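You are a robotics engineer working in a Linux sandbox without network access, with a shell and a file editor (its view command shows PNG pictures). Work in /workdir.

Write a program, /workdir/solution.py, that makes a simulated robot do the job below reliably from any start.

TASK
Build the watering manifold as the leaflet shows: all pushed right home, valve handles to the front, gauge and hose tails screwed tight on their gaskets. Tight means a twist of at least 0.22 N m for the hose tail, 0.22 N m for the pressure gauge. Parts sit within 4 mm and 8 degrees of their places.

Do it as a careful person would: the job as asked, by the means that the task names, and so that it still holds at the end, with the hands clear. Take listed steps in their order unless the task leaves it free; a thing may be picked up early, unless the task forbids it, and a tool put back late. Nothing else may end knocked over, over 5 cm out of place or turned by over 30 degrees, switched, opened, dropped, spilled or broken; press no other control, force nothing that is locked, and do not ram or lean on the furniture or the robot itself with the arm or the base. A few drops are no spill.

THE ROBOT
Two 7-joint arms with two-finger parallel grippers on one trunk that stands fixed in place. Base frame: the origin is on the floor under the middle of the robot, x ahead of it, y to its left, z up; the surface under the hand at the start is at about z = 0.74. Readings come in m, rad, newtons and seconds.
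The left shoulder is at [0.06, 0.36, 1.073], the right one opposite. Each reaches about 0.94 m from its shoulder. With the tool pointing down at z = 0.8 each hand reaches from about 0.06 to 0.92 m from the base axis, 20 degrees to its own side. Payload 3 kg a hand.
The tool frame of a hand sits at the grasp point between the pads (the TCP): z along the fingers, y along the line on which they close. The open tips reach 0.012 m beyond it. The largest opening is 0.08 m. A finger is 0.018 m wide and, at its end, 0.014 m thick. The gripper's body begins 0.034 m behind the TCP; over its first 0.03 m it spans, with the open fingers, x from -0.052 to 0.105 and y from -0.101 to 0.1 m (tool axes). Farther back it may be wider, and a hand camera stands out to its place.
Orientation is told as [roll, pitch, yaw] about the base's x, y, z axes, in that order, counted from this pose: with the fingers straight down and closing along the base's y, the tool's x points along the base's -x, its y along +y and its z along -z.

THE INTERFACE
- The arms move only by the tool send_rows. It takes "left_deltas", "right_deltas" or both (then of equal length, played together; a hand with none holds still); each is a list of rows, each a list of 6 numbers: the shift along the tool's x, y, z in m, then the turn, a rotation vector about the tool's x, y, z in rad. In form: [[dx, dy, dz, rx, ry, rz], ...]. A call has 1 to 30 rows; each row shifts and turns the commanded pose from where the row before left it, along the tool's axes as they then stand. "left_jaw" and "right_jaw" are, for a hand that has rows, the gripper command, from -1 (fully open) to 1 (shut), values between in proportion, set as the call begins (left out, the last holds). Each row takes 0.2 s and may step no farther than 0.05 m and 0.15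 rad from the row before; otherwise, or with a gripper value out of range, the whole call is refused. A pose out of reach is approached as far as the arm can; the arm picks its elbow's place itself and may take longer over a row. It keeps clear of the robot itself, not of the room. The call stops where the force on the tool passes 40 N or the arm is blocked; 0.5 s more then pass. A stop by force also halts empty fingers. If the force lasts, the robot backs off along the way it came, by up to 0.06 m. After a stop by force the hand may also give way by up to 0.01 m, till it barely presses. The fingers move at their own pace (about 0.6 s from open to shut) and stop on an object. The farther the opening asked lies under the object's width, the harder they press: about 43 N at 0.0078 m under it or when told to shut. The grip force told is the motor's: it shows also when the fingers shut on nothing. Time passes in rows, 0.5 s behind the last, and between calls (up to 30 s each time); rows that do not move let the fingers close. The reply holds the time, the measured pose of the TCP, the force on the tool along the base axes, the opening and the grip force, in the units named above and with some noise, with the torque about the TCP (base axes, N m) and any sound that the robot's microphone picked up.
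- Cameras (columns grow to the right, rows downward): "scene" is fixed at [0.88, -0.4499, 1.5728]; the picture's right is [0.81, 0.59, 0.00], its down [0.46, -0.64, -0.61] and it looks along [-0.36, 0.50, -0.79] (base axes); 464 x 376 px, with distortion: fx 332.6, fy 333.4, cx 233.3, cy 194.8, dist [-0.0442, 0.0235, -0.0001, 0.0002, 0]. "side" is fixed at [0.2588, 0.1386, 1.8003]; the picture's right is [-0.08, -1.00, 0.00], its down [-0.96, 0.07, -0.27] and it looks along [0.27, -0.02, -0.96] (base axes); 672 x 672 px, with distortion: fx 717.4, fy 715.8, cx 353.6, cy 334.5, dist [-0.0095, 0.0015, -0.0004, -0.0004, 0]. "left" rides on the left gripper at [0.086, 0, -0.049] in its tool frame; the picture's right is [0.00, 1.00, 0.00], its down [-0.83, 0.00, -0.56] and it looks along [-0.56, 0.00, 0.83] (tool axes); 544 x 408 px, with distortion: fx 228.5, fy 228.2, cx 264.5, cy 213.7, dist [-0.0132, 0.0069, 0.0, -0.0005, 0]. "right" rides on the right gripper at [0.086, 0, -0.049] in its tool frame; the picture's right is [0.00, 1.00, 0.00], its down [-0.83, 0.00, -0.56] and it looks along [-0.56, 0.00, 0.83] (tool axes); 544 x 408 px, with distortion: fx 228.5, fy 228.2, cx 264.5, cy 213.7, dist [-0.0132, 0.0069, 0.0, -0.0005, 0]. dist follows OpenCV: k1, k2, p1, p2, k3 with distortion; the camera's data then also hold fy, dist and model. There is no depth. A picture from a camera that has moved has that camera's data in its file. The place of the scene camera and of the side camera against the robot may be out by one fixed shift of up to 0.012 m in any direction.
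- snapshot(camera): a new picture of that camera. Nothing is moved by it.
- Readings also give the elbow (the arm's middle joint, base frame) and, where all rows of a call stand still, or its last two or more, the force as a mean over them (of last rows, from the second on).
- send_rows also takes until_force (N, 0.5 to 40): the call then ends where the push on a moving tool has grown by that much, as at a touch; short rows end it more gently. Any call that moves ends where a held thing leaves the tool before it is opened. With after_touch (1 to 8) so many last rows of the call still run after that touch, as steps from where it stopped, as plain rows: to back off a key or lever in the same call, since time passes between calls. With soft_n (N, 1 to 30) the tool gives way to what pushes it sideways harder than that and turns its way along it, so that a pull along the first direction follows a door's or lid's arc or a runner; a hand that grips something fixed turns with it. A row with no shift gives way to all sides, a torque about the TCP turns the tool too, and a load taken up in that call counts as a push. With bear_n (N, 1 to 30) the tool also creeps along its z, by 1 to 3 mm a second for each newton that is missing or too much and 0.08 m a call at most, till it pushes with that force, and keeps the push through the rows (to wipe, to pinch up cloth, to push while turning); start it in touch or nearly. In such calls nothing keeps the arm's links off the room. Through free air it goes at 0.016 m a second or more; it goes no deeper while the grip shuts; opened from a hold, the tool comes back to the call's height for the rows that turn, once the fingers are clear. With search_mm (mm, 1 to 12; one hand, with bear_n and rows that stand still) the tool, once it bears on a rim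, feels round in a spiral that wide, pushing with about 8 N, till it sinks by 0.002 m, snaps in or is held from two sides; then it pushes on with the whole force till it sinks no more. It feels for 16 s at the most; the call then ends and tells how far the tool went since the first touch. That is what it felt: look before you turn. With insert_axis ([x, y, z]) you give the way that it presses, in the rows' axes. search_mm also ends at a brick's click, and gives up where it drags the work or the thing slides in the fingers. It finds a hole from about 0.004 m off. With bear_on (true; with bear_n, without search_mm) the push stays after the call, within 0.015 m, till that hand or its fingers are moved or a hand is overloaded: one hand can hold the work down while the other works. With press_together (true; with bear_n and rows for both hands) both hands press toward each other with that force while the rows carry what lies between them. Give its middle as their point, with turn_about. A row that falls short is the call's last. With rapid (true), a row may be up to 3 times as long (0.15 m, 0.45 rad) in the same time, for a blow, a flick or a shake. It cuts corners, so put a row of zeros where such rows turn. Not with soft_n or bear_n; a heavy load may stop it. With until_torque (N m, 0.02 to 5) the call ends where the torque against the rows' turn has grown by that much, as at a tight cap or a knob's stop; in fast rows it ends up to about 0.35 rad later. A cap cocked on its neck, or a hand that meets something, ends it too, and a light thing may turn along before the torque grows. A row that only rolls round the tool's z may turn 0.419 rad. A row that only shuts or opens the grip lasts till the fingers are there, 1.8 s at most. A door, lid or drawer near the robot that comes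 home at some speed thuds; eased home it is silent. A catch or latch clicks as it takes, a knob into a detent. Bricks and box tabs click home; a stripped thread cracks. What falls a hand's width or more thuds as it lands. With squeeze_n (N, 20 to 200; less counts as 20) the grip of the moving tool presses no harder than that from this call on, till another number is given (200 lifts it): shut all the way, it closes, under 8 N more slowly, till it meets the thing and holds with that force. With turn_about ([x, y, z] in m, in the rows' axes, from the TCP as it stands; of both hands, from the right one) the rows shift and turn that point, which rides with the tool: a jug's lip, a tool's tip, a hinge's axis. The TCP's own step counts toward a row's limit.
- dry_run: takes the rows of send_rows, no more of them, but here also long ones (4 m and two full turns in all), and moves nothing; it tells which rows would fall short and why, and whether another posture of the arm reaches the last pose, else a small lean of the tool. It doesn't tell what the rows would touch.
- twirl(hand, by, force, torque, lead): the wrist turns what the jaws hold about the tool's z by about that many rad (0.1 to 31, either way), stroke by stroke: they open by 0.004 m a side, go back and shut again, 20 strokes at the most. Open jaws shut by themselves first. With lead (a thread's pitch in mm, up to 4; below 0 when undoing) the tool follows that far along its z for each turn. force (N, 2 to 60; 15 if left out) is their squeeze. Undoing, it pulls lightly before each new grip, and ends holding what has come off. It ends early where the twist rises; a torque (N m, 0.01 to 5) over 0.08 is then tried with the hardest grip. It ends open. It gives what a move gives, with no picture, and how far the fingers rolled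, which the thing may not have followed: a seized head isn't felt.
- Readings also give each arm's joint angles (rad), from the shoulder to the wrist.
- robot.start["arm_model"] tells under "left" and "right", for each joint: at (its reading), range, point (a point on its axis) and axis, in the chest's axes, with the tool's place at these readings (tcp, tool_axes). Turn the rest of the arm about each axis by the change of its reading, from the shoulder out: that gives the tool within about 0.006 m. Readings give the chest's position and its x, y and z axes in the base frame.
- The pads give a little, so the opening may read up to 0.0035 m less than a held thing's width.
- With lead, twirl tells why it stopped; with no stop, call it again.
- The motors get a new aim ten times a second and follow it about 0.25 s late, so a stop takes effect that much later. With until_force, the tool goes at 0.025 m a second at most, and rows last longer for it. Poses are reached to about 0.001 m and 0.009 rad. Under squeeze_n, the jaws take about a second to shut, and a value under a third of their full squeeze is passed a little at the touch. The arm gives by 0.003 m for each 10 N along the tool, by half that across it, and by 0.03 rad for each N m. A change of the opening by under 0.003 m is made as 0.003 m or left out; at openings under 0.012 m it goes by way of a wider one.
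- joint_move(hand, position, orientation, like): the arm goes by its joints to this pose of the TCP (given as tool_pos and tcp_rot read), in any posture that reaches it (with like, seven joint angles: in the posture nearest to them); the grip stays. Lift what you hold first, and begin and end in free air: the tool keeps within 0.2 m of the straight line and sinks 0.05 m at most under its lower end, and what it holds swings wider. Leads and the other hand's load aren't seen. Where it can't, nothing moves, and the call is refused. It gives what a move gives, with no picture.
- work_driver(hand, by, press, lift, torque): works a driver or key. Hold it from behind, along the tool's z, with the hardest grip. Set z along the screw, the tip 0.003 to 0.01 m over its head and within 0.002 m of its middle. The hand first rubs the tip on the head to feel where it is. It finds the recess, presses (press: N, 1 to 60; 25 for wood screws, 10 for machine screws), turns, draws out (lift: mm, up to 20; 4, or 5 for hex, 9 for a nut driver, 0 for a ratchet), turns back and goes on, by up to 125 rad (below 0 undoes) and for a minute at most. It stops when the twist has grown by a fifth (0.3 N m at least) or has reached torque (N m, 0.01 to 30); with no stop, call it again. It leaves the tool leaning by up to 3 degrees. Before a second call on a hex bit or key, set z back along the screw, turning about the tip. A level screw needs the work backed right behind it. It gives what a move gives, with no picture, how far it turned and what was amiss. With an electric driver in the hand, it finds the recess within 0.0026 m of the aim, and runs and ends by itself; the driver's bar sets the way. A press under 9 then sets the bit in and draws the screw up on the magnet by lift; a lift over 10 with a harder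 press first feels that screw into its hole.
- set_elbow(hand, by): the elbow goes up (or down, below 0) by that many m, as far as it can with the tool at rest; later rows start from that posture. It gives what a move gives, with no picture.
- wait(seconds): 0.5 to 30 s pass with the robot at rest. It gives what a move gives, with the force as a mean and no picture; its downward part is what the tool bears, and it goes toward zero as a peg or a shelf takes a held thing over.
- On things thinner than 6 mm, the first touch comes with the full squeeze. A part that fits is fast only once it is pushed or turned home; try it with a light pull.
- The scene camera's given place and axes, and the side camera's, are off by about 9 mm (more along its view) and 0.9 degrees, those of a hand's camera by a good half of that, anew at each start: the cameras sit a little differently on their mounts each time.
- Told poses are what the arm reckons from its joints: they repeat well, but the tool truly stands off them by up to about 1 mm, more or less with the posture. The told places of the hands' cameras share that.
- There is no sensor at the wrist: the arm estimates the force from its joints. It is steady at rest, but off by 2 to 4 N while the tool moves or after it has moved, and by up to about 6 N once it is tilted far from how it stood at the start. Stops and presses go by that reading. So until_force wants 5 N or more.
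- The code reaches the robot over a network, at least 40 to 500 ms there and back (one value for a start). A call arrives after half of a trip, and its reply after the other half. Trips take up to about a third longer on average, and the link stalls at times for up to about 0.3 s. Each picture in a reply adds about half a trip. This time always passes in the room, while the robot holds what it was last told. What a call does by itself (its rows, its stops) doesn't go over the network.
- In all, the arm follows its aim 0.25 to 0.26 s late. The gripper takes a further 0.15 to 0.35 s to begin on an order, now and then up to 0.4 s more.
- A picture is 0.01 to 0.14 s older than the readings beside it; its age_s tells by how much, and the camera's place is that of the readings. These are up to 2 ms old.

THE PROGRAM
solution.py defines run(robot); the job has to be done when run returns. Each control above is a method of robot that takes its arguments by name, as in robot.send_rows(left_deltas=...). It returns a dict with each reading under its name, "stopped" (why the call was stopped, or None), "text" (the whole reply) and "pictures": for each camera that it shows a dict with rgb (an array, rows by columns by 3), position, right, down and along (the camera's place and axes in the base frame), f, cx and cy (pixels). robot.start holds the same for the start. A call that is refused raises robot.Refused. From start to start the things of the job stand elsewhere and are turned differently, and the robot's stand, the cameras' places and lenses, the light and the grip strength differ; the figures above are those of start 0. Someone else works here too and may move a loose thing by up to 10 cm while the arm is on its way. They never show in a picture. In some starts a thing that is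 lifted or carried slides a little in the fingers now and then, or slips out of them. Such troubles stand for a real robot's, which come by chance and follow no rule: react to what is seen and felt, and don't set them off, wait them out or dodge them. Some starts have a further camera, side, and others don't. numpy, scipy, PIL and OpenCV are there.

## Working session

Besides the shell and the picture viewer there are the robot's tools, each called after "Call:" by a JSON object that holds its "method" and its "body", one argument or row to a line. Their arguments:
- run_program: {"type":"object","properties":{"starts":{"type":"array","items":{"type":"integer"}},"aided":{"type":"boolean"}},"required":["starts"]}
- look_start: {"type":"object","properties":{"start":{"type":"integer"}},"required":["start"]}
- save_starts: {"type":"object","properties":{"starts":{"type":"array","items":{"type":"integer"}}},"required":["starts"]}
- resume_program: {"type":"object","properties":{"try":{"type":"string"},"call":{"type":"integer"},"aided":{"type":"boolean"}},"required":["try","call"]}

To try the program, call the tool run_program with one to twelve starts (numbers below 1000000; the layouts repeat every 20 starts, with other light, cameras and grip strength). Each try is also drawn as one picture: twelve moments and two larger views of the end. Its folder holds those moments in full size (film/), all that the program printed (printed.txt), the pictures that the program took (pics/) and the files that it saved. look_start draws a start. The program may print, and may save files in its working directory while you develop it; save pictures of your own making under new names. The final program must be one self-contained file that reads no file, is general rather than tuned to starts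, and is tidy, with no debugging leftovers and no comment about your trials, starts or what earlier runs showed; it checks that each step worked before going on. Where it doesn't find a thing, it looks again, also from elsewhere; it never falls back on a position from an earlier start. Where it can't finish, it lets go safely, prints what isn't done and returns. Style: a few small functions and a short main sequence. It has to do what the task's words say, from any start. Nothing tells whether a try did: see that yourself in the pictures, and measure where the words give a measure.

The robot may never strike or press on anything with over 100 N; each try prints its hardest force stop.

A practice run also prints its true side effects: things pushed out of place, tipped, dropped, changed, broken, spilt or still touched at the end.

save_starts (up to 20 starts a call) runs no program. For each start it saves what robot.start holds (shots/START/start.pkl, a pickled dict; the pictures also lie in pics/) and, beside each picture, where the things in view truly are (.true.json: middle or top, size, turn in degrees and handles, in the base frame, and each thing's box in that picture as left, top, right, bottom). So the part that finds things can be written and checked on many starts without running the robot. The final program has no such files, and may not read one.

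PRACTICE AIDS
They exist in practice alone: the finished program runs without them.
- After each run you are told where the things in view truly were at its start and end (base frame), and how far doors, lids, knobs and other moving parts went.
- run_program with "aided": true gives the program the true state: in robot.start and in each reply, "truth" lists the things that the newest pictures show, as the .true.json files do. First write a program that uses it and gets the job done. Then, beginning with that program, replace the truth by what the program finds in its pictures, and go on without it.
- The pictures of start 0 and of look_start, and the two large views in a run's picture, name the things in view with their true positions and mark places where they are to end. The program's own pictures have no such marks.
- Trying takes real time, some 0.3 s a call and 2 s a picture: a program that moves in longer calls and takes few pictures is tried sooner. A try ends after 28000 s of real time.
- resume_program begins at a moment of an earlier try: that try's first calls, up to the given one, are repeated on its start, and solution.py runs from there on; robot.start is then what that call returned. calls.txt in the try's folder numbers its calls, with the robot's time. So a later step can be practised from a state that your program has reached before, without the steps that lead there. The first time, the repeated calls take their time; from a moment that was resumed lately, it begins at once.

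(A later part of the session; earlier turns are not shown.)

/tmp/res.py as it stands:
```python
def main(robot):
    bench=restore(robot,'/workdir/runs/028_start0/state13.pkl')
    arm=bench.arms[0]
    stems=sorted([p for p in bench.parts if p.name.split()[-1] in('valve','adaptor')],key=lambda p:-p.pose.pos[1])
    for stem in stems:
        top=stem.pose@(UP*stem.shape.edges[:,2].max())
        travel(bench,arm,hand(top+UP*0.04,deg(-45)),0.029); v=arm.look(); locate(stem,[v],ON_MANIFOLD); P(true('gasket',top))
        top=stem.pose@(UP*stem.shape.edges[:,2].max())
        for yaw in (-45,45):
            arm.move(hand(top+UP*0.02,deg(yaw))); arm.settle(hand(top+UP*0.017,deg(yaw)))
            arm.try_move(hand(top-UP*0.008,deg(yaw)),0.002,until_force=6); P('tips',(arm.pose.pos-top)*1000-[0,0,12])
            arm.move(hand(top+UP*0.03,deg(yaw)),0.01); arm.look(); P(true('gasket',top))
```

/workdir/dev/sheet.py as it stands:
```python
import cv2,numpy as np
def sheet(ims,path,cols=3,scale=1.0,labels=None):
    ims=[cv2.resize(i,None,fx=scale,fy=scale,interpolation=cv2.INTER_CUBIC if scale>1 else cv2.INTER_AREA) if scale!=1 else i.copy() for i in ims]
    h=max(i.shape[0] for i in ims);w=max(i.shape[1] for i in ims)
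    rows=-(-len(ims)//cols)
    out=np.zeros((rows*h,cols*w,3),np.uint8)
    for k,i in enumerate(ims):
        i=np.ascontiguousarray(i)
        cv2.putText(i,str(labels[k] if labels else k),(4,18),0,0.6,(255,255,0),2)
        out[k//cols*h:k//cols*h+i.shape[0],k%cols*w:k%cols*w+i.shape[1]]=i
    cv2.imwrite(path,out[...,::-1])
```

```bash
cd /workdir && cat src/i_work.py src/j_main.py dev/hook.py dev/build.sh dev/resume.sh
```

```text
# ---------------------------------------------------------------- handling the parts

ON_TABLE = (0.004, 0.004, 0, 0, 0, 0.3)  # how far off a part's pose may be, by shift and turn
ON_MANIFOLD = (0.0015, 0.0015, 0.0005, 0.03, 0.03, 0.15)


def take(bench, plan):
    """Goes to a part, looks at it from close by, grips it and lifts it, unless it is on its stem already."""
    arm, thing, width = plan.arm, plan.thing, kind(plan.thing.name).width
    travel(bench, arm, (thing.pose @ plan.grip).moved(UP * 0.06), width + PLAY)
    view = arm.look()
    check_unmoved(bench, view)
    locate(thing, [view], ON_TABLE)
    arm.move((thing.pose @ plan.grip).moved(UP * 0.045))
    arm.move(thing.pose @ plan.grip, 0.005, until_force=10)
    if thing.name == 'gasket':
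        pinch(arm, thing.pose @ plan.grip)
    elif not -0.005 < arm.jaws(0) - width < 0.004:
        raise Trouble(f'the fingers did not close on the {thing.name}')
    plan.grip = thing.pose.inverse() @ arm.pose
    arm.load, (plan.seeming, _) = plan, in_hand(arm.look(), plan, np.zeros(4))
    if not thing.mounted:
        arm.follow([arm.aim.moved(UP * lift) for lift in (0.001, 0.002, 0.004, 0.006, 0.009, 0.014, 0.02)])


def pinch(arm, pose):
    """Holds a rubber ring so lightly that it stays round. The jaws close unevenly, so that takes some tries."""
    arm.settle(pose)
    width = 0.0345
    for attempt in range(45):
        arm.move(pose @ frame(yaw=deg(2) * (attempt % 4)), opening=0.04)
        arm.jaws(width)
        forces, ease = [arm.read('grip_force')], attempt / 45
        while len(forces) < 3 and 0.6 - 0.3 * ease < np.mean(forces) < 2.5 + ease:
            arm.call('wait', seconds=0.5)
            forces.append(arm.read('grip_force'))
        if 0.6 - 0.3 * ease < np.mean(forces) < 2.5 + ease:
            return
        width += 0.0002 if np.mean(forces) > 2 else -0.00012
    raise Trouble('the gasket could not be held lightly')


def let_go(arm):
    """Opens the fingers and lifts them off the part."""
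    arm.jaws(min(arm.read('width') + PLAY, OPEN))
    arm.load = None
    arm.move(arm.aim.moved(UP * 0.05), 0.01)


def put_down(bench, plan):
    """Sets the held part on the table."""
    travel(bench, plan.arm, plan.seat(0.03))
    plan.arm.try_move(plan.seat(), 0.005, until_force=8)
    let_go(plan.arm)
    plan.thing.pose = frame(*plan.goal.pos[:2], TABLE, plan.goal.yaw) if 0.01 < plan.goal.tilt < 0.7 else plan.goal


def shift_aside(bench, things, busy=()):
    """Moves the first of those things that can be moved to a free spot."""
    for thing in things:
        plan = None if thing.mounted else plan_aside(bench, thing, busy)
        if plan:
            take(bench, plan)
            return put_down(bench, plan)
    raise Trouble(f'the {things[0].name} cannot be shifted')


def arrange(bench, name, home, arms, pitches=PITCHES):
    """A plan for bringing such a part home. What prevents that is moved first: a neighbour, or the part itself."""
    mounted = [thing for thing in bench.loose(name) if thing.mounted]
    goals = [home] if mounted or 'valve' in name else [home @ spin for spin in SPINS]
    for _ in range(7):
        things = mounted or bench.loose(name)
        if not things:
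            raise Trouble(f'no {name} is in sight')
        plan = best_plan(bench, arms, [thing for thing in things if len(pitches) > 1 or thing.pose.tilt < 0.3], goals, pitches)
        in_the_way = blockers(bench, plan.poses(), kind(name).width + PLAY, but=plan.thing) if plan else []
        if plan and not in_the_way:
            return plan
        shift_aside(bench, in_the_way + things, plan.poses() if plan else ())
    raise Trouble(f'there is no way to bring the {name} to its place')


def present(bench, plan, stem):
    """Holds the part just before the stem that takes it."""
    arm, depth = plan.arm, kind(plan.thing.name).depth
    travel(bench, arm, plan.seat(depth + 0.025))
    view = arm.look()
    check_grip(view, plan)
    plan.goal = plan.goal.moved(misplacement(stem, plan.goal, [view]))
    arm.settle(plan.seat(depth + 0.003))


def misplacement(stem, home, views):
    """How far sideways from home the views show the mouth of the stem."""
    mouth, spread = home @ (UP * 0.01), ON_MANIFOLD
    if stem.name == 'manifold':
        stem, spread, own = replace(stem), (0.0015, 0.0015, 0.0005, 0, 0, 0), stem.pose.inverse() @ mouth
    else:
        own = UP * (mouth - stem.pose.pos)[2]
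    locate(stem, views, spread)
    shift = stem.pose @ own - mouth
    return shift - home.axis * (shift @ home.axis)


def feel_in(plan, slack, force):
    """Slides the part on; if it is stopped more than slack from its seat, it feels round for the opening."""
    arm = plan.arm
    arm.try_move(plan.seat(0.002), 0.004, until_force=7)
    if plan.gap() > slack:
        arm.follow([arm.aim] * 2, bear_n=force, search_mm=5, insert_axis=(-plan.goal.axis @ arm.aim.rot).tolist())


def confirm(bench, plan):
    """Looks whether the part sits in its place, and if so counts it as fitted."""
    seen = sighting(plan.thing.name, plan.goal, [plan.arm.look()])
    if not seen or not in_place(seen, plan.goal):
        raise Trouble(f'the {plan.thing.name} is not seen in its place')
    plan.thing.pose, plan.thing.fitted = plan.goal, True


def in_place(thing, home):
    turned = abs(wrap(thing.pose.yaw - home.yaw)) if 'valve' in thing.name else 0
    return np.linalg.norm(thing.pose.pos - home.pos) < 0.004 and turned < deg(5)


def push_on(bench, name, home, stem):
    """Fits a part that is pushed home."""
    plan = arrange(bench, name, home, bench.arms)
    take(bench, plan)
    for _ in range(2):
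        if plan.thing.mounted:
            plan.arm.move(plan.seat(plan.gap()))
        else:
            present(bench, plan, stem)
            feel_in(plan, 0.008, 20)
        plan.arm.try_move(plan.seat(-0.02), 0.002, until_force=25)
        if plan.gap() < 0.01:
            let_go(plan.arm)
            return confirm(bench, plan)
        plan.arm.move(plan.seat(kind(name).depth + 0.01), 0.005)
    raise Trouble(f'the {name} does not go home')


def lay_gasket(bench, name, home, stem):
    """Puts a gasket over the spigot and strokes it down."""
    plan = arrange(bench, name, home, bench.arms, deg([0, -10, 10]))
    if plan.thing.mounted:
        travel(bench, plan.arm, hand(home.pos + UP * 0.06))
        plan.goal = plan.goal.moved(misplacement(stem, plan.goal, [plan.arm.look()]))
    else:
        take(bench, plan)
        present(bench, plan, stem)
        plan.arm.move(plan.seat(max(0.011 - plan.grip.pos[2], 0.001)), 0.001)
        let_go(plan.arm)
    stroke_down(bench, plan, stem)
    confirm(bench, plan)


def stroke_down(bench, plan, stem):
    """Runs the fingertips down beside the spigot, from one side after another, till they find the gasket lying flat."""
    arm, top = plan.arm, plan.goal.pos + UP * 0.014
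    poses = [hand(top, (arm.aim @ DOWN).yaw + yaw) for yaw in deg([45, -45, 90, -90, 0])]
    usable = np.isfinite(costs(arm, poses, UP, hand_boxes(0.045), [bench.points([plan.thing, stem])]))
    for pose in itertools.islice(itertools.cycle(itertools.compress(poses, usable)), 6):
        arm.move(pose.moved(UP * 0.025), opening=0.029)
        arm.settle(pose.moved(UP * 0.018))
        arm.try_move(pose.moved(-UP * 0.006), 0.002, until_force=6)
        flat = arm.pose.pos[2] < top[2] + 0.002
        let_go(arm)
        if flat:
            return
    raise Trouble('the gasket does not lie flat')


def choose_twirlers(bench, stem, nut):
    """The arms that may twirl the nut because the other one can hold the stem; parts in its way are moved."""
    for _ in range(4):
        for arm in bench.arms:
            park(bench, arm)
        ways = [hold_path(bench, arm, stem, nut) for arm in bench.arms]
        twirlers = [bench.other(arm) for arm, (cost, _) in zip(bench.arms, ways) if cost < SHIFT_COST]
        _, path = min(ways, key=lambda way: way[0])
        if twirlers:
            return twirlers
        if path:
            shift_aside(bench, blockers(bench, path, holding_width(stem)), path)
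    raise Trouble(f'no hand can hold the {stem.name}')


@contextmanager
def holding(bench, arm, stem, nut):
    """Holds the stem for the time being, and then goes back the way it came."""
    cost, path = hold_path(bench, arm, stem, nut)
    if cost >= SHIFT_COST:
        raise Trouble(f'the {arm.name} hand cannot get at the {stem.name}')
    passed = []
    try:
        for pose, pace in zip(path, (0.04, 0.03, 0.02, 0.02, 0.01, 0.01)):
            arm.move(pose, pace, opening=holding_width(stem))
            passed.append(pose)
        if arm.jaws(0) < 0.006:
            raise Trouble(f'the fingers did not close on the {stem.name}')
        yield
    finally:
        arm.jaws(holding_width(stem))
        for pose in reversed(passed):
            arm.try_move(pose, 0.02)


def screw_on(bench, name, home, stem):
    """Fits a part with a nut: one hand twirls it tight while the other keeps the stem from turning along."""
    plan = arrange(bench, name, home, choose_twirlers(bench, stem, Thing(name, home)), PITCHES[:1])
    arm, stopped = plan.arm, ''
    take(bench, plan)
    if not plan.thing.mounted:
        present(bench, plan, stem)
        feel_in(plan, 0.0095, 8)
    with holding(bench, bench.other(arm), stem, Thing(name, plan.goal)):
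        arm.load = None
        for _ in range(6):
            stopped = stopped or arm.call('twirl', hand=arm.name, by=9.5, force=20, torque=0.3, lead=1.8)
    tight = 'rose to the torque' in stopped and plan.gap() < 0.005
    let_go(arm)
    if not tight:
        raise Trouble(f'the {name} did not get tight')
    confirm(bench, plan)
# ---------------------------------------------------------------- the job

def free_hands(bench):
    """Puts what is still held back where it was taken, and lifts both hands."""
    for arm in bench.arms:
        plan = arm.load
        with suppress(Trouble):
            if plan and arm.read('width') > 0.02 and not plan.thing.mounted:
                if apart(arm.pose, plan.seat()) < 0.05:
                    arm.move(plan.seat(0.05), 0.005)
                put_down(bench, replace(plan, goal=plan.thing.pose))
        with suppress(Trouble):
            let_go(arm)
            arm.move(arm.aim.raised(1.0))


def persist(bench, what, *steps):
    """Does the last of the steps. If it fails, frees the hands and does them all, a few times over."""
    for attempt in range(6):
        try:
            for step in steps if attempt else steps[-1:]:
                step()
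            return
        except Trouble as trouble:
            print(f'{what}: {trouble}')
            free_hands(bench)
    raise Trouble(what)


def fit(bench, name, place):
    home = bench.fixtures[0].pose @ place
    stems = [part for part in bench.parts if part.fitted and part.name != 'gasket'
             and np.linalg.norm((part.pose.pos - home.pos)[:2]) < 0.02]
    stem = max(stems, key=lambda part: part.pose.pos[2], default=bench.fixtures[0])
    work = {'gasket': lay_gasket, 'hose tail': screw_on, 'gauge': screw_on}.get(name, push_on)
    persist(bench, f'fitting the {name}', lambda: seek_on_stem(bench, name, home), lambda: survey(bench),
            lambda: work(bench, name, home, stem))


def run(robot):
    bench = Bench(robot)
    try:
        persist(bench, 'finding the parts', lambda: survey(bench))
        for name, place in LEAFLET:
            fit(bench, name, place)
    except Trouble as trouble:
        print(f'not done: {trouble}, and what comes after it')
    for arm in bench.arms:
        with suppress(Trouble):
            park(bench, arm)
import pickle,sys,time,traceback
np.set_printoptions(precision=1,suppress=True,linewidth=220)
LOG=[]; G={'truth':None,'bench':None,'verbose':True}
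OUT=open('full.txt','w')
def print(*a,_p=print):
    _p(*a,file=OUT,flush=True); t=' '.join(map(str,a))
    if t.startswith(('fitting','finding','not done','CRASH','SAY')) or 'END real' in t: _p(t[:200])
def P(*a): print('%4.0f'%(G['bench'].arms[0].readings['t'] if G['bench'] else 0),'#%d'%G.get('calls',0),*a)
def caller(n=2): return sys._getframe(n).f_code.co_name
def rv(r): return np.degrees(Rotation.from_matrix(r).as_rotvec())
TN={'riser':'white riser','red valve':'red outlet valve','blue valve':'blue outlet valve','yellow valve':'yellow outlet valve','adaptor':'threaded adaptor','stop end':'grey stop end','hose tail':'hose tail','gasket':'black gasket','gauge':'pressure gauge'}
def true(name,near):
    T=[t for t in G['truth'] or [] if t['name']==TN.get(name)]
    if not T: return ''
    t=min(T,key=lambda t:np.linalg.norm(np.array(t['centre'])-near)); return 'true %s y%d t%d'%(t['centre'],t['yaw'],t['tilt'])
def short(t): return 'UNTIL' if 'changed by as much as was asked' in t else t.replace('; the commanded pose is now the measured one','')[:150]
class Spy:
    def __init__(s,r): s.r=r; s.start=r.start; s.Refused=r.Refused
    def __getattr__(s,n):
        def f(**k):
            r=getattr(s.r,n)(**k); G['calls']=G.get('calls',0)+1
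            if n=='snapshot': G['truth']=r.get('truth')
            elif n not in ('dry_run','wait') and (r.get('stopped') or n!='send_rows' or 'search_mm' in k or r.get('sound') or 'microphone' in r['text'] or 'heard' in r['text']):
                h=k.get('hand') or ('left' if 'left_deltas' in k else 'right')
                P('   ',n,h,np.array(r[h+'_tool_pos'])*1000,'F',r[h+'_wrist_force'],'w',r[h+'_width'],short(r.get('stopped') or ''),{a:b for a,b in r.items() if not a.startswith(('left_','right_','chest','text','truth','pictures','stopped','stops so','left joints','right joints')) and a!='t'} or '')
            return r
        return f
_look=Arm.look
def look(s):
    v=_look(s); ok,png=cv2.imencode('.png',v.picture['rgb'])
    v.index=len(LOG); LOG.append(dict(tag=caller(),cam=s.name,pic={k:x for k,x in v.picture.items() if k!='rgb'},png=png,pose=(v.tool.pos,v.tool.rot),opening=v.opening,mount=s.camera.mount,green=s.camera.green,truth=G['truth'],fits=[])); return v
Arm.look=look
_fit=fit_edges
def fit_edges(*a,**k):
    r=_fit(*a,**k); G['met']=r[1]; G.setdefault('fits',[]).append(r); return r
_locate=locate
def locate(thing,views,spread):
    p=thing.pose; who=caller()
    try: _locate(thing,views,spread)
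    finally:
        q=thing.pose; LOG[views[0].index]['fits'].append((thing.name,q.pos,q.rot))
        P('  v%d'%views[0].index,who,thing.name,'met %.2f'%G['met'],q.pos*1000,'d',(q.pos-p.pos)*1000,rv(q.rot@p.rot.T),true(thing.name,thing.middle))
_cg=check_grip
def check_grip(view,plan):
    g=plan.grip; G['fits']=[]; thing=plan.thing
    try: _cg(view,plan)
    finally:
        q=view.tool@plan.grip.inverse(); p=view.tool@g.inverse(); LOG[view.index]['fits'].append((thing.name,q.pos,q.rot))
        T=[t for t in G['truth'] or [] if t['name']==TN[thing.name]]; c=p@CENTRE[thing.name.split()[-1]]; e=''
        if T:
            t=min(T,key=lambda t:np.linalg.norm(np.array(t['centre'])-c)); e='true-nominal(tool) %s t%d'%((np.array(t['centre'])-c)@view.tool.rot*1000,t['tilt'])
        P('  v%d'%view.index,'held',thing.name,'seem',plan.seeming*[1000,1000,57,57],*['%s %.2f'%((v-plan.seeming)*[1000,1000,57,57],m) for v,m in G['fits']],'USED' if plan.grip is not g else '',e,'F%.1f'%plan.arm.read('grip_force'))
CENTRE={'end':[0,0,0.0138],'riser':[0,0,0.035],'valve':[0.0105,0,0.038],'adaptor':[0,0,0.025],'gasket':[0,0,0],'tail':[0,0,0.0213],'gauge':[0,0,0.022]}
_si=sighting
def sighting(name,home,views):
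    G['fits']=[]; r=_si(name,home,views); t=r or Thing(name,home); LOG[views[0].index]['fits'].append((name,t.pose.pos,t.pose.rot))
    P('  v%d'%views[0].index,caller(),name,'SEEN' if r else 'NOT SEEN','met %.2f like %.2f'%(max(m for v,m in G['fits']),likeness(t,views)),'d',(t.pose.pos-home.pos)*1000,rv(t.pose.rot@home.rot.T),true(name,t.middle)); return r
_lg=let_go
def let_go(arm):
    if arm.load: P('    let go gap %.1f'%(arm.load.gap()*1000),caller())
    _lg(arm)
_take=take
def take(bench,plan):
    a=plan.thing.pose@plan.grip; b=plan.goal@plan.grip
    P(caller(),plan.thing.name,plan.arm.name,'cost %.1f'%plan.cost,'tilts %d %d'%(180-np.degrees(a.tilt),180-np.degrees(b.tilt)),'yaws %d %d'%(np.degrees((a@DOWN).yaw),np.degrees((b@DOWN).yaw)),plan.thing.pose.pos*1000,'->',plan.goal.pos*1000)
    _take(bench,plan); P('    held w %.4f f %.1f'%(plan.arm.read('width'),plan.arm.read('grip_force')))
_cal=calibrate
def calibrate(arm,views,things):
    m=_cal(arm,views,things); P('cal',arm.name,len(views),'met %.2f'%m,arm.camera.mount*1000,things[0].pose.pos*1000); return m
_survey=survey
def survey(bench):
    G['bench']=bench; _survey(bench); P('survey',len(bench.parts),[p.name for p in bench.loose() if p.pose.tilt>0.3])
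_fit1=fit
def fit(bench,name,place):
    pickle.dump(state(bench),open('state%02d.pkl'%sum(p.fitted for p in bench.parts),'wb')); P('STEP',sum(p.fitted for p in bench.parts),name)
    _fit1(bench,name,place)
def state(b):
    return dict(calls=G['calls'],fix=[(t.name,t.pose.pos,t.pose.rot) for t in b.fixtures],parts=[(t.name,t.pose.pos,t.pose.rot,t.fitted) for t in b.parts],clutter=b.clutter,spots=b.spots,cams=[(a.camera.mount,a.camera.green) for a in b.arms],model=b.arms[0].readings['arm_model'])
def restore(robot,path):
    d=pickle.load(open(path,'rb')); robot.start.setdefault('arm_model',d['model']); b=Bench(robot); G['bench']=b; G['calls']=d['calls']
    b.fixtures=[Thing(n,Pose(p,r)) for n,p,r in d['fix']]; b.parts=[Thing(n,Pose(p,r),f) for n,p,r,f in d['parts']]; b.clutter,b.spots=d['clutter'],d['spots']; b.surveys=1; b.calibrated=True
    for a,(m,g) in zip(b.arms,d['cams']): a.camera.mount,a.camera.green=m,g
    return b
main=run
def run(robot):
    t0=time.time()
    try: main(Spy(robot))
    except Exception as e: print('CRASH',repr(e)[:300],' < '.join('%s:%d'%(f.name,f.lineno) for f in traceback.extract_tb(e.__traceback__)[::-1]))
    finally: pickle.dump(LOG,open('log.pkl','wb')); P('END real %.0f'%(time.time()-t0))
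#!/bin/bash
# usage: build.sh [extra files]
cd /workdir; python - "$@" <<'P'
import glob,sys
open('solution.py','w').write('\n\n'.join(open(f).read() for f in sorted(glob.glob('src/*.py'))+sys.argv[1:]))
P
#!/bin/bash
# usage: resume.sh run_dir step [last]
cd /workdir; python - "$@" <<'P'
import sys,pickle
d,k=sys.argv[1],int(sys.argv[2]); last=int(sys.argv[3]) if len(sys.argv)>3 else 17
s=pickle.load(open(f'{d}/state{k:02d}.pkl','rb')); print('resume at call',s['calls'])
open('/tmp/res.py','w').write(f'''
def main(robot):
    bench=restore(robot,'/workdir/{d}/state{k:02d}.pkl')
    for name,place in LEAFLET[{k}:{last}]: fit(bench,name,place)
    pickle.dump(state(bench),open('state{last:02d}.pkl','wb'))
''')
P
dev/build.sh dev/hook.py /tmp/res.py
```

```bash
cd /workdir && cat dev/lib.py; cut -c1-230 runs/040_start1/full.txt | head -150
```

```text
import glob,pickle,sys,time
sys.path.insert(0,'/workdir/dev')
from sheet import sheet
for f in sorted(glob.glob('/workdir/src/*.py')): exec(compile(open(f).read(),f,'exec'))
np.set_printoptions(precision=4,suppress=True,linewidth=220)
CAMT=Pose(np.array([0.086,0,-0.049]),np.array([[0,1,0],[-0.829,0,-0.559],[-0.559,0,0.829]]).T)
def mkview(l,cams,opening=0.08):
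    v=View(l['pic'],cams[l['cam']],None,l.get('opening',l.get('read',{}).get(l['cam']+'_width',opening))); v.tool=v.told@CAMT.inverse(); v.tag=l['tag']; v.cam=l['cam']; return v
def overlay(v,items,k=4,half=70,centre=None):
    c=v.project(items[0][1]@items[0][0].inside.mean(0)) if centre is None else centre; c=np.round(c).astype(int); hx,hy=half if isinstance(half,tuple) else (half,half)
    M=np.array([[k,0,-(c[0]-hx)*k],[0,k,-(c[1]-hy)*k]],float); im=cv2.warpAffine(v.picture['rgb'],M,(2*hx*k,2*hy*k),flags=cv2.INTER_CUBIC)
    im=np.clip(im*(130/max(np.percentile(im,80),1)),0,255).astype(np.uint8)
    for sh,pose in items:
        P,_=sh.contour(pose.inverse()@v.pose.pos); P=pose@P; P=P[v.shows(P)]
        for u in (v.project(P)-c+[hx,hy])*k: cv2.circle(im,(int(round(u[0])),int(round(u[1]))),1,(255,0,255),-1)
    return im
NAMES={'white riser':'riser','red outlet valve':'red valve','blue outlet valve':'blue valve','yellow outlet valve':'yellow valve','threaded adaptor':'adaptor','grey stop end':'stop end','hose tail':'hose tail','black gasket':'gasket','pressure gauge':'gauge'}
def load(k):
    d=pickle.load(open(glob.glob(f'/workdir/runs/02[34]_start{k}/log.pkl')[0],'rb')); cams={'left':Camera(),'right':Camera()}; V=[]
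    for l in d['log']:
        v=View(l['pic'],cams[l['cam']],Pose(*l['pose']),l['opening']); v.tag=l['tag']; v.cam=l['cam']; V.append(v)
    return V,cams,d['truth']
def loadcal(k):
    V,cams,T=load(k); c=pickle.load(open(f'/workdir/dev/cal/{k}.pkl','rb'))
    for n in cams: cams[n].mount=c['mount'][n]; cams[n].green=c['green'][n]
    return V,cams,T,Thing('manifold',Pose(*c['M'])),Thing('peg strip',Pose(*c['S']))
def truth_things(T):
    out=[]
    for t in T:
        if t['name'] not in NAMES or 'gasket' in t['name'] or t['tilt']>20: continue
        n=NAMES[t['name']]; c=t['centre']; p=frame(c[0],c[1],TABLE,deg(t['yaw']-90))
        if 'valve' in n: p=p.moved(-0.0105*p.rot[:,0])
        out.append(Thing(n,p))
    return out
def first_hit(shape,eye,pts):
    d=unit(pts-eye); r=np.linalg.norm(pts-eye,axis=1); s=np.arange(-0.07,0.002,0.001)
    P=pts[:,None]+d[:,None]*s[:,None]; D=np.array([p.distance(P) for p in shape.pieces]); hit=(D.min(0)<=0).argmax(1)
    return D[:,np.arange(len(pts)),hit].argmin(0)
def edge_stats(samples,reach=2.5):
    """samples: (view, shape, pose). Prints for each circle/side of the model how far the picture's edge lies off, in mm."""
    from collections import defaultdict
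    D=defaultdict(list)
    for v,sh,pose in samples:
        P,Dr=sh.contour(pose.inverse()@v.pose.pos); ok=v.shows(pose@P); P,Dr=P[ok],Dr[ok]
        if len(P)<5: continue
        f,n,w=v.edges_near(pose@P,Dr@pose.rot.T,reach); u=v.project(pose@P); miss=((f-u)*n).sum(1)
        pc=np.argmin([np.abs(p.distance(P))+1*(np.min(np.linalg.norm(p.edges()[None,:,:3]-P[:,None],axis=-1),1)>1e-6) for p in sh.pieces],0)
        for j in set(pc):
            m=pc==j; p=sh.pieces[j]
            if isinstance(p,Slab):
                er=np.where(np.abs(Dr[m][:,:1])>0.5,np.sign(P[m][:,1:2])*Y,np.sign(P[m][:,:1])*X); ez=np.tile(UP,(m.sum(),1)); keys=[('slab','end' if abs(d[0])>0.5 else 'side%+d'%np.sign(q[0])) for d,q in zip(Dr[m],P[m])]
            else:
                L=p.place.inverse()@P[m]; er=unit(L*[1,1,0])@p.place.rot.T; ez=np.tile(p.place.axis,(m.sum(),1)); side=np.abs(Dr[m]@p.place.axis)>0.1
                keys=[(p.colour,'side' if s else 'ring',round(np.hypot(*l[:2])*1000,1 if not s else 0),round(l[2]*1000,1) if not s else round(l[2]*1000/(6 if sh is not SHAPES['manifold'] else 40))*(6 if sh is not SHAPES['manifold'] else 40)) for l,s in zip(L,side)]
            J=[((v.project(pose@(P[m]+e*0.001))-u[m])*n[m]).sum(1) for e in(er,ez)]
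            for k,a,b,c,d in zip(keys,J[0],J[1],miss[m],w[m]): D[k].append((a,b,c,d))
    for k in sorted(D,key=lambda k:(k[0],k[-1],k[1])):
        a=np.array(D[k]); w=a[:,3].copy(); x=np.zeros(2); A=a[:,:2] if k[1] == 'ring' or k[0]=='slab' else a[:,:2]*[1,0]
        for _ in range(6):
            ww=w/(1+((A@x-a[:,2])/0.7)**2); x=np.linalg.solve(A.T@(A*ww[:,None])+0.5*np.eye(2),A.T@(ww*a[:,2]))
        print('  %-40s n %5d strength %.2f hit %.2f  dr %+.2f dz %+.2f'%(' '.join(map(str,k)),len(a),w.mean(),np.mean(w*(np.abs(A@x-a[:,2])<0.8)),*x))
def loaddet(k): return [Thing(n,Pose(p,r)) for n,p,r in pickle.load(open(f'/workdir/dev/cal/det{k}.pkl','rb'))]
  49 #30 cal right 4 met 0.78 [ 2.  -5.1  3.9 -2.5 -3.5  5. ] [669.4 149.8 740. ]
  72 #41 cal left 5 met 0.79 [ 1.4 -0.4 -7.8  5.1 -0.9 -2.1] [668.1 150.4 740. ]
  72 #41 survey 17 ['hose tail', 'hose tail']
  72 #41 STEP 0 stop end
  72 #41 shift_aside gauge right cost 0.3 tilts 0 0 yaws 15 60 [ 667.6 -130.7  740. ] -> [423.9 192.  741. ]
  94 #44   v19 take gauge met 0.88 [ 668.3 -131.1  740. ] d [ 0.7 -0.3  0. ] [0. 0. 0.] 
 101 #49     held w 0.0484 f 36.3
 108 #53     let go gap -0.5 put_down
 111 #55 push_on stop end right cost 2.1 tilts 55 35 yaws -120 90 [458.4 -96.9 740. ] -> [668.3 -43.6 776. ]
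 121 #59   v21 take stop end met 0.51 [459.2 -97.8 740. ] d [ 0.8 -0.9  0. ] [0. 0. 0.] true [0.458, -0.097, 0.754] y175 t0
 128 #64     held w 0.0318 f 36.3
 139 #69   v23 held stop end seem [-1.7  0.3  2.3  0. ] [-1.   0.9 -3.8  0. ] 0.53 [ 9.1 -3.7  2.1  0. ] 0.54 USED true-nominal(tool) [-0.9  1.1  0.3] t90 F36.3
 139 #69   v23 misplacement manifold met 0.44 [668.3 149.1 740.7] d [ 0.3 -1.3  0.7] [0. 0. 0.] 
 140 #71     send_rows right [668.5 -78.4 776.8] F [2.0, -2.3, 0.6] w 0.0316 UNTIL 
 142 #72     send_rows right [668.3 -67.2 776.2] F [-0.6, -2.0, 1.2] w 0.0316 stopped in row 2 (right hand): it sank and bears again, or is held from two sides {'the right tool went since the first touch': [-0.0002, 0.011, -0.0008
 150 #73     send_rows right [668.8 -67.3 776.1] F [-0.6, -1.8, 0.5] w 0.0316 UNTIL 
 152 #73     let go gap -0.3 push_on
 155 #76   v24 confirm stop end SEEN met 0.67 like 0.63 d [ 0.5 -1.  -0.5] [ 2.2 -0.6  0.1] true [0.668, -0.058, 0.776] y0 t90
 155 #76 STEP 1 riser
 155 #76 push_on riser left cost 0.3 tilts 0 0 yaws 15 0 [538.9 358.5 740. ] -> [667.9 292.9 795. ]
 165 #80   v25 take riser met 0.95 [538.8 358.1 740. ] d [-0.  -0.4  0. ] [0. 0. 0.] true [0.539, 0.358, 0.775] y-54 t0
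 172 #85     held w 0.0258 f 35.3
 175 #88   v27 held riser seem [-0.   0.  -1.5  0. ] [-0.8  0.2  0.3  0. ] 0.72 [-1.2 -0.9  1.6  0. ] 0.66  true-nominal(tool) [-0.3 -0.3 -0.7] t0 F36.1
 175 #88   v27 misplacement manifold met 0.82 [668.1 150.4 740. ] d [0. 0. 0.] [0. 0. 0.] 
 185 #99     send_rows left [667.8 292.8 852.2] F [-1.9, -1.2, 3.8] w 0.0258 UNTIL 
 187 #99     let go gap -0.3 push_on
 190 #102   v28 confirm riser SEEN met 0.65 like 0.86 d [ 1.7 -0.3  1.1] [-0.2 -2.  -0. ] true [0.668, 0.293, 0.83] y-69 t0
 190 #102 STEP 2 riser
 190 #102 push_on riser left cost 0.4 tilts 0 0 yaws -30 -14 [756.  289.9 740. ] -> [668.  197.9 795. ]
 194 #105   v29 take riser met 0.95 [755.8 289.9 740. ] d [-0.1  0.1  0. ] [0. 0. 0.] true [0.756, 0.289, 0.775] y-179 t0
 201 #110     held w 0.0249 f 36.0
 205 #114   v31 held riser seem [ 1.6 -1.6 -2.7  0. ] [ 0.8 -0.2 -0.9  0. ] 0.53 [-4.   2.1  4.6  0. ] 0.55  true-nominal(tool) [-0.2 -0.3 14.3] t0 F36.1
 205 #114   v31 misplacement manifold met 0.73 [668.  150.2 740.3] d [-0.1 -0.1  0.3] [0. 0. 0.] 
 208 #118     send_rows left [668.8 198.  867.3] F [-0.5, 1.0, 1.0] w 0.0248 UNTIL 
 210 #119     send_rows left [667.9 197.1 866.7] F [1.3, 0.7, 2.2] w 0.0249 stopped in row 2 (left hand): it sank and bears again, or is held from two sides {'the left tool went since the first touch': [-0.0008, -0.0004, -0.0004]}
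 216 #120     send_rows left [668.7 197.3 865.4] F [-0.4, -1.2, 0.4] w 0.0249 UNTIL 
 222 #124   v32 held riser seem [ 1.6 -1.6 -2.7  0. ] [ 1.  -0.7 -0.5  0. ] 0.56 [-1.8  1.5  4.5  0. ] 0.45  true-nominal(tool) [ 0.1  0.4 11.6] t1 F35.9
 222 #124   v32 misplacement manifold met 0.71 [667.9 150.1 740. ] d [-0.1 -0.3 -0. ] [0. 0. 0.] 
 229 #133     send_rows left [668.5 197.2 864.6] F [0.2, 0.1, 1.0] w 0.0249 UNTIL 
 231 #134     send_rows left [669.9 197.9 864.8] F [-10.1, -3.6, 9.5] w 0.0249  {'the left tool went since the first touch': [0.0007, 0.0004, 0.0]}
 248 #135     send_rows left [671.9 197.3 859.1] F [-3.0, -0.6, 4.1] w 0.0253 UNTIL 
 251 #135     let go gap 6.2 push_on
 255 #138   v33 confirm riser SEEN met 0.72 like 0.86 d [ 0.5 -0.  -0.9] [-0.2 -0.2  0. ] true [0.668, 0.197, 0.83] y-165 t0
 255 #138 STEP 3 riser
 255 #138 push_on riser right cost 0.3 tilts 0 0 yaws 59 30 [411.9 269.9 740. ] -> [668.1 102.9 795. ]
 266 #141   v34 take riser met 0.85 [413.6 269.7 740. ] d [ 1.7 -0.2  0. ] [0. 0. 0.] true [0.412, 0.27, 0.775] y-59 t0
 273 #146     held w 0.0256 f 36.0
 278 #150   v36 held riser seem [-1.  -0.2 -0.5  0. ] [-0.6 -0.1  0.2  0. ] 0.71 [ 1.7 -1.5 -1.4  0. ] 0.75  true-nominal(tool) [ 1.   1.5 -0.7] t0 F36.5
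 278 #150   v36 misplacement manifold met 0.71 [669.6 149.8 740.1] d [ 1.5 -0.5  0.1] [0. 0. 0.] 
 282 #154     send_rows right [669.1 102.5 852.2] F [1.1, -1.4, -0.2] w 0.0256 UNTIL 
 285 #154     let go gap -0.2 push_on
 288 #157   v37 confirm riser SEEN met 0.63 like 0.79 d [-0.3  0.2 -0.6] [-0.4  0.3  0. ] true [0.668, 0.103, 0.83] y-90 t0
 288 #157 STEP 4 riser
 288 #157 push_on riser left cost 0.4 tilts 0 0 yaws 45 -29 [579.  435.2 740. ] -> [668.3   7.9 795. ]
fitting the riser: the blue valve is not where it was
 313 #171   v39 seek_on_stem riser NOT SEEN met 0.22 like 0.06 d [0. 0. 0.] [0. 0. 0.] true [0.668, 0.103, 0.83] y-90 t0
 345 #192 survey 17 ['hose tail', 'hose tail']
 345 #192 push_on riser left cost 0.3 tilts 0 0 yaws 15 -29 [579.1 435.1 740. ] -> [668.3   7.9 795. ]
 359 #195   v51 take riser met 0.94 [579.3 435.2 740. ] d [0.2 0.1 0. ] [0. 0. 0.] true [0.579, 0.435, 0.775] y105 t0
 366 #200     held w 0.0256 f 36.1
 372 #204   v53 held riser seem [ 1.7 -1.3 -2.2  0. ] [ 0.9 -0.5 -0.4  0. ] 0.73 [ 0.9 -0.5 -0.5  0. ] 0.73  true-nominal(tool) [-0.1 -0.7  0.2] t0 F35.8
 372 #204   v53 misplacement manifold met 0.72 [667.8 150.2 739.4] d [-0.3 -0.1 -0.6] [0. 0. 0.] 
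 382 #215     send_rows left [668.3   7.6 852.7] F [0.6, 0.6, -0.3] w 0.0256 UNTIL 
 384 #215     let go gap -0.1 push_on
 387 #218   v54 confirm riser SEEN met 0.67 like 0.86 d [ 0.6 -0.3 -0.9] [-0.3 -0.2  0. ] true [0.668, 0.008, 0.83] y60 t0
 387 #218 STEP 5 red valve
 387 #218 push_on red valve left cost 0.4 tilts 0 0 yaws -14 15 [811.9 433.5 740. ] -> [667.9 292.9 841. ]
 391 #220   v55 take red valve met 0.66 [812.3 433.3 740. ] d [ 0.5 -0.2  0. ] [ 0.  0. -0.] true [0.803, 0.438, 0.778] y-119 t0
 398 #225     held w 0.0409 f 35.8
 402 #229   v57 held red valve seem [ 0.8 -1.1 -0.4 -0.1] [-0.4  0.1  0.2  1.2] 0.50 [-0.4  0.1  0.2  1.2] 0.49  true-nominal(tool) [ 0.7  0.1 -0. ] t1 F35.7
 402 #229   v57 misplacement riser met 0.44 [668.4 292.9 795. ] d [0.5 0.  0. ] [-0.1 -0.6 -0. ] true [0.668, 0.293, 0.83] y-69 t0
 412 #240     send_rows left [668.3 292.4 889.9] F [-0.1, 0.0, 0.1] w 0.0409 UNTIL 
 415 #240     let go gap -0.2 push_on
 418 #243   v58 confirm red valve SEEN met 0.64 like 0.76 d [-0.2 -0.1  0.4] [-0.   0.1  0.1] true [0.657, 0.293, 0.879] y-89 t0
 418 #243 STEP 6 blue valve
 418 #243 push_on blue valve left cost 0.8 tilts 0 0 yaws 25 -149 [667. 482. 740.] -> [668.  197.9 841. ]
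 422 #247   v59 take blue valve met 0.72 [667.2 482.  740. ] d [0.2 0.1 0. ] [0.  0.  0.2] true [0.678, 0.481, 0.778] y86 t0
 430 #252     held w 0.0399 f 36.5
 439 #256   v61 held blue valve seem [ 0.8 -0.3  0.1  1.5] [ 0.   0.2 -0.3 -0.5] 0.68 [-0.2  0.3 -0.1  4.8] 0.78 USED true-nominal(tool) [ 0.5 -0.4  0.1] t0 F35.5
 439 #256   v61 misplacement riser met 0.57 [666.9 197.5 794.9] d [-0.9  0.1 -0.1] [-0.4  0.6 -0. ] true [0.668, 0.197, 0.83] y-165 t0
 448 #267     send_rows left [668.4 197.5 891. ] F [0.7, 0.1, 0.6] w 0.0399 UNTIL 
 451 #267     let go gap -0.1 push_on
 453 #270   v62 confirm blue valve SEEN met 0.66 like 0.49 d [ 0.7 -0.   0.7] [-0.  -0.2 -0.4] true [0.657, 0.198, 0.879] y-95 t0
 453 #270 STEP 7 yellow valve
 453 #270 push_on yellow valve left cost 0.9 tilts 0 0 yaws -154 -29 [451.7 350.8 740. ] -> [668.1 102.9 841. ]
 458 #274   v63 take yellow valve met 0.56 [451.8 351.3 740. ] d [0.1 0.5 0. ] [ 0.   0.  -0.4] true [0.458, 0.36, 0.778] y144 t0
 466 #279     held w 0.0399 f 35.6
 466 #280     send_rows left [452.7 350.6 993.6] F [0.6, 0.6, 0.1] w 0.0 stopped in row 5 (left hand): the held thing left the tool {'heard': 'thud'}
fitting the yellow valve: the left hand did not get there: stopped in row 5 (left hand): the held thing left the tool; the commanded pose is now the measured one
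 468 #280     let go gap 102.4 free_hands
 484 #291   v65 seek_on_stem yellow valve NOT SEEN met 0.15 like 0.03 d [0. 0. 0.] [0. 0. 0.] true [0.454, 0.237, 0.758] y-98 t90
 514 #312 survey 17 ['hose tail', 'hose tail', 'yellow valve']
fitting the yellow valve: the yellow valve cannot be shifted
 539 #323   v77 seek_on_stem yellow valve NOT SEEN met 0.16 like 0.02 d [0. 0. 0.] [0. 0. 0.] true [0.454, 0.237, 0.758] y-98 t90
 572 #344 survey 17 ['hose tail', 'hose tail', 'yellow valve']
fitting the yellow valve: the yellow valve cannot be shifted
 596 #355   v89 seek_on_stem yellow valve NOT SEEN met 0.15 like 0.02 d [0. 0. 0.] [0. 0. 0.] true [0.454, 0.237, 0.758] y-98 t90
 630 #376 survey 17 ['hose tail', 'hose tail', 'yellow valve']
fitting the yellow valve: the yellow valve cannot be shifted
 655 #387   v101 seek_on_stem yellow valve NOT SEEN met 0.16 like 0.02 d [0. 0. 0.] [0. 0. 0.] true [0.454, 0.237, 0.758] y-98 t90
 688 #408 survey 17 ['hose tail', 'hose tail', 'yellow valve']
fitting the yellow valve: the yellow valve cannot be shifted
 714 #419   v113 seek_on_stem yellow valve NOT SEEN met 0.17 like 0.02 d [0. 0. 0.] [0. 0. 0.] true [0.454, 0.237, 0.758] y-98 t90
 748 #440 survey 17 ['hose tail', 'hose tail', 'yellow valve']
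fitting the yellow valve: the yellow valve cannot be shifted
CRASH Trouble('fitting the yellow valve') persist:1359 < fit:1368 < fit:1460 < main:1480 < run:1471
 762 #446 END real 612
```

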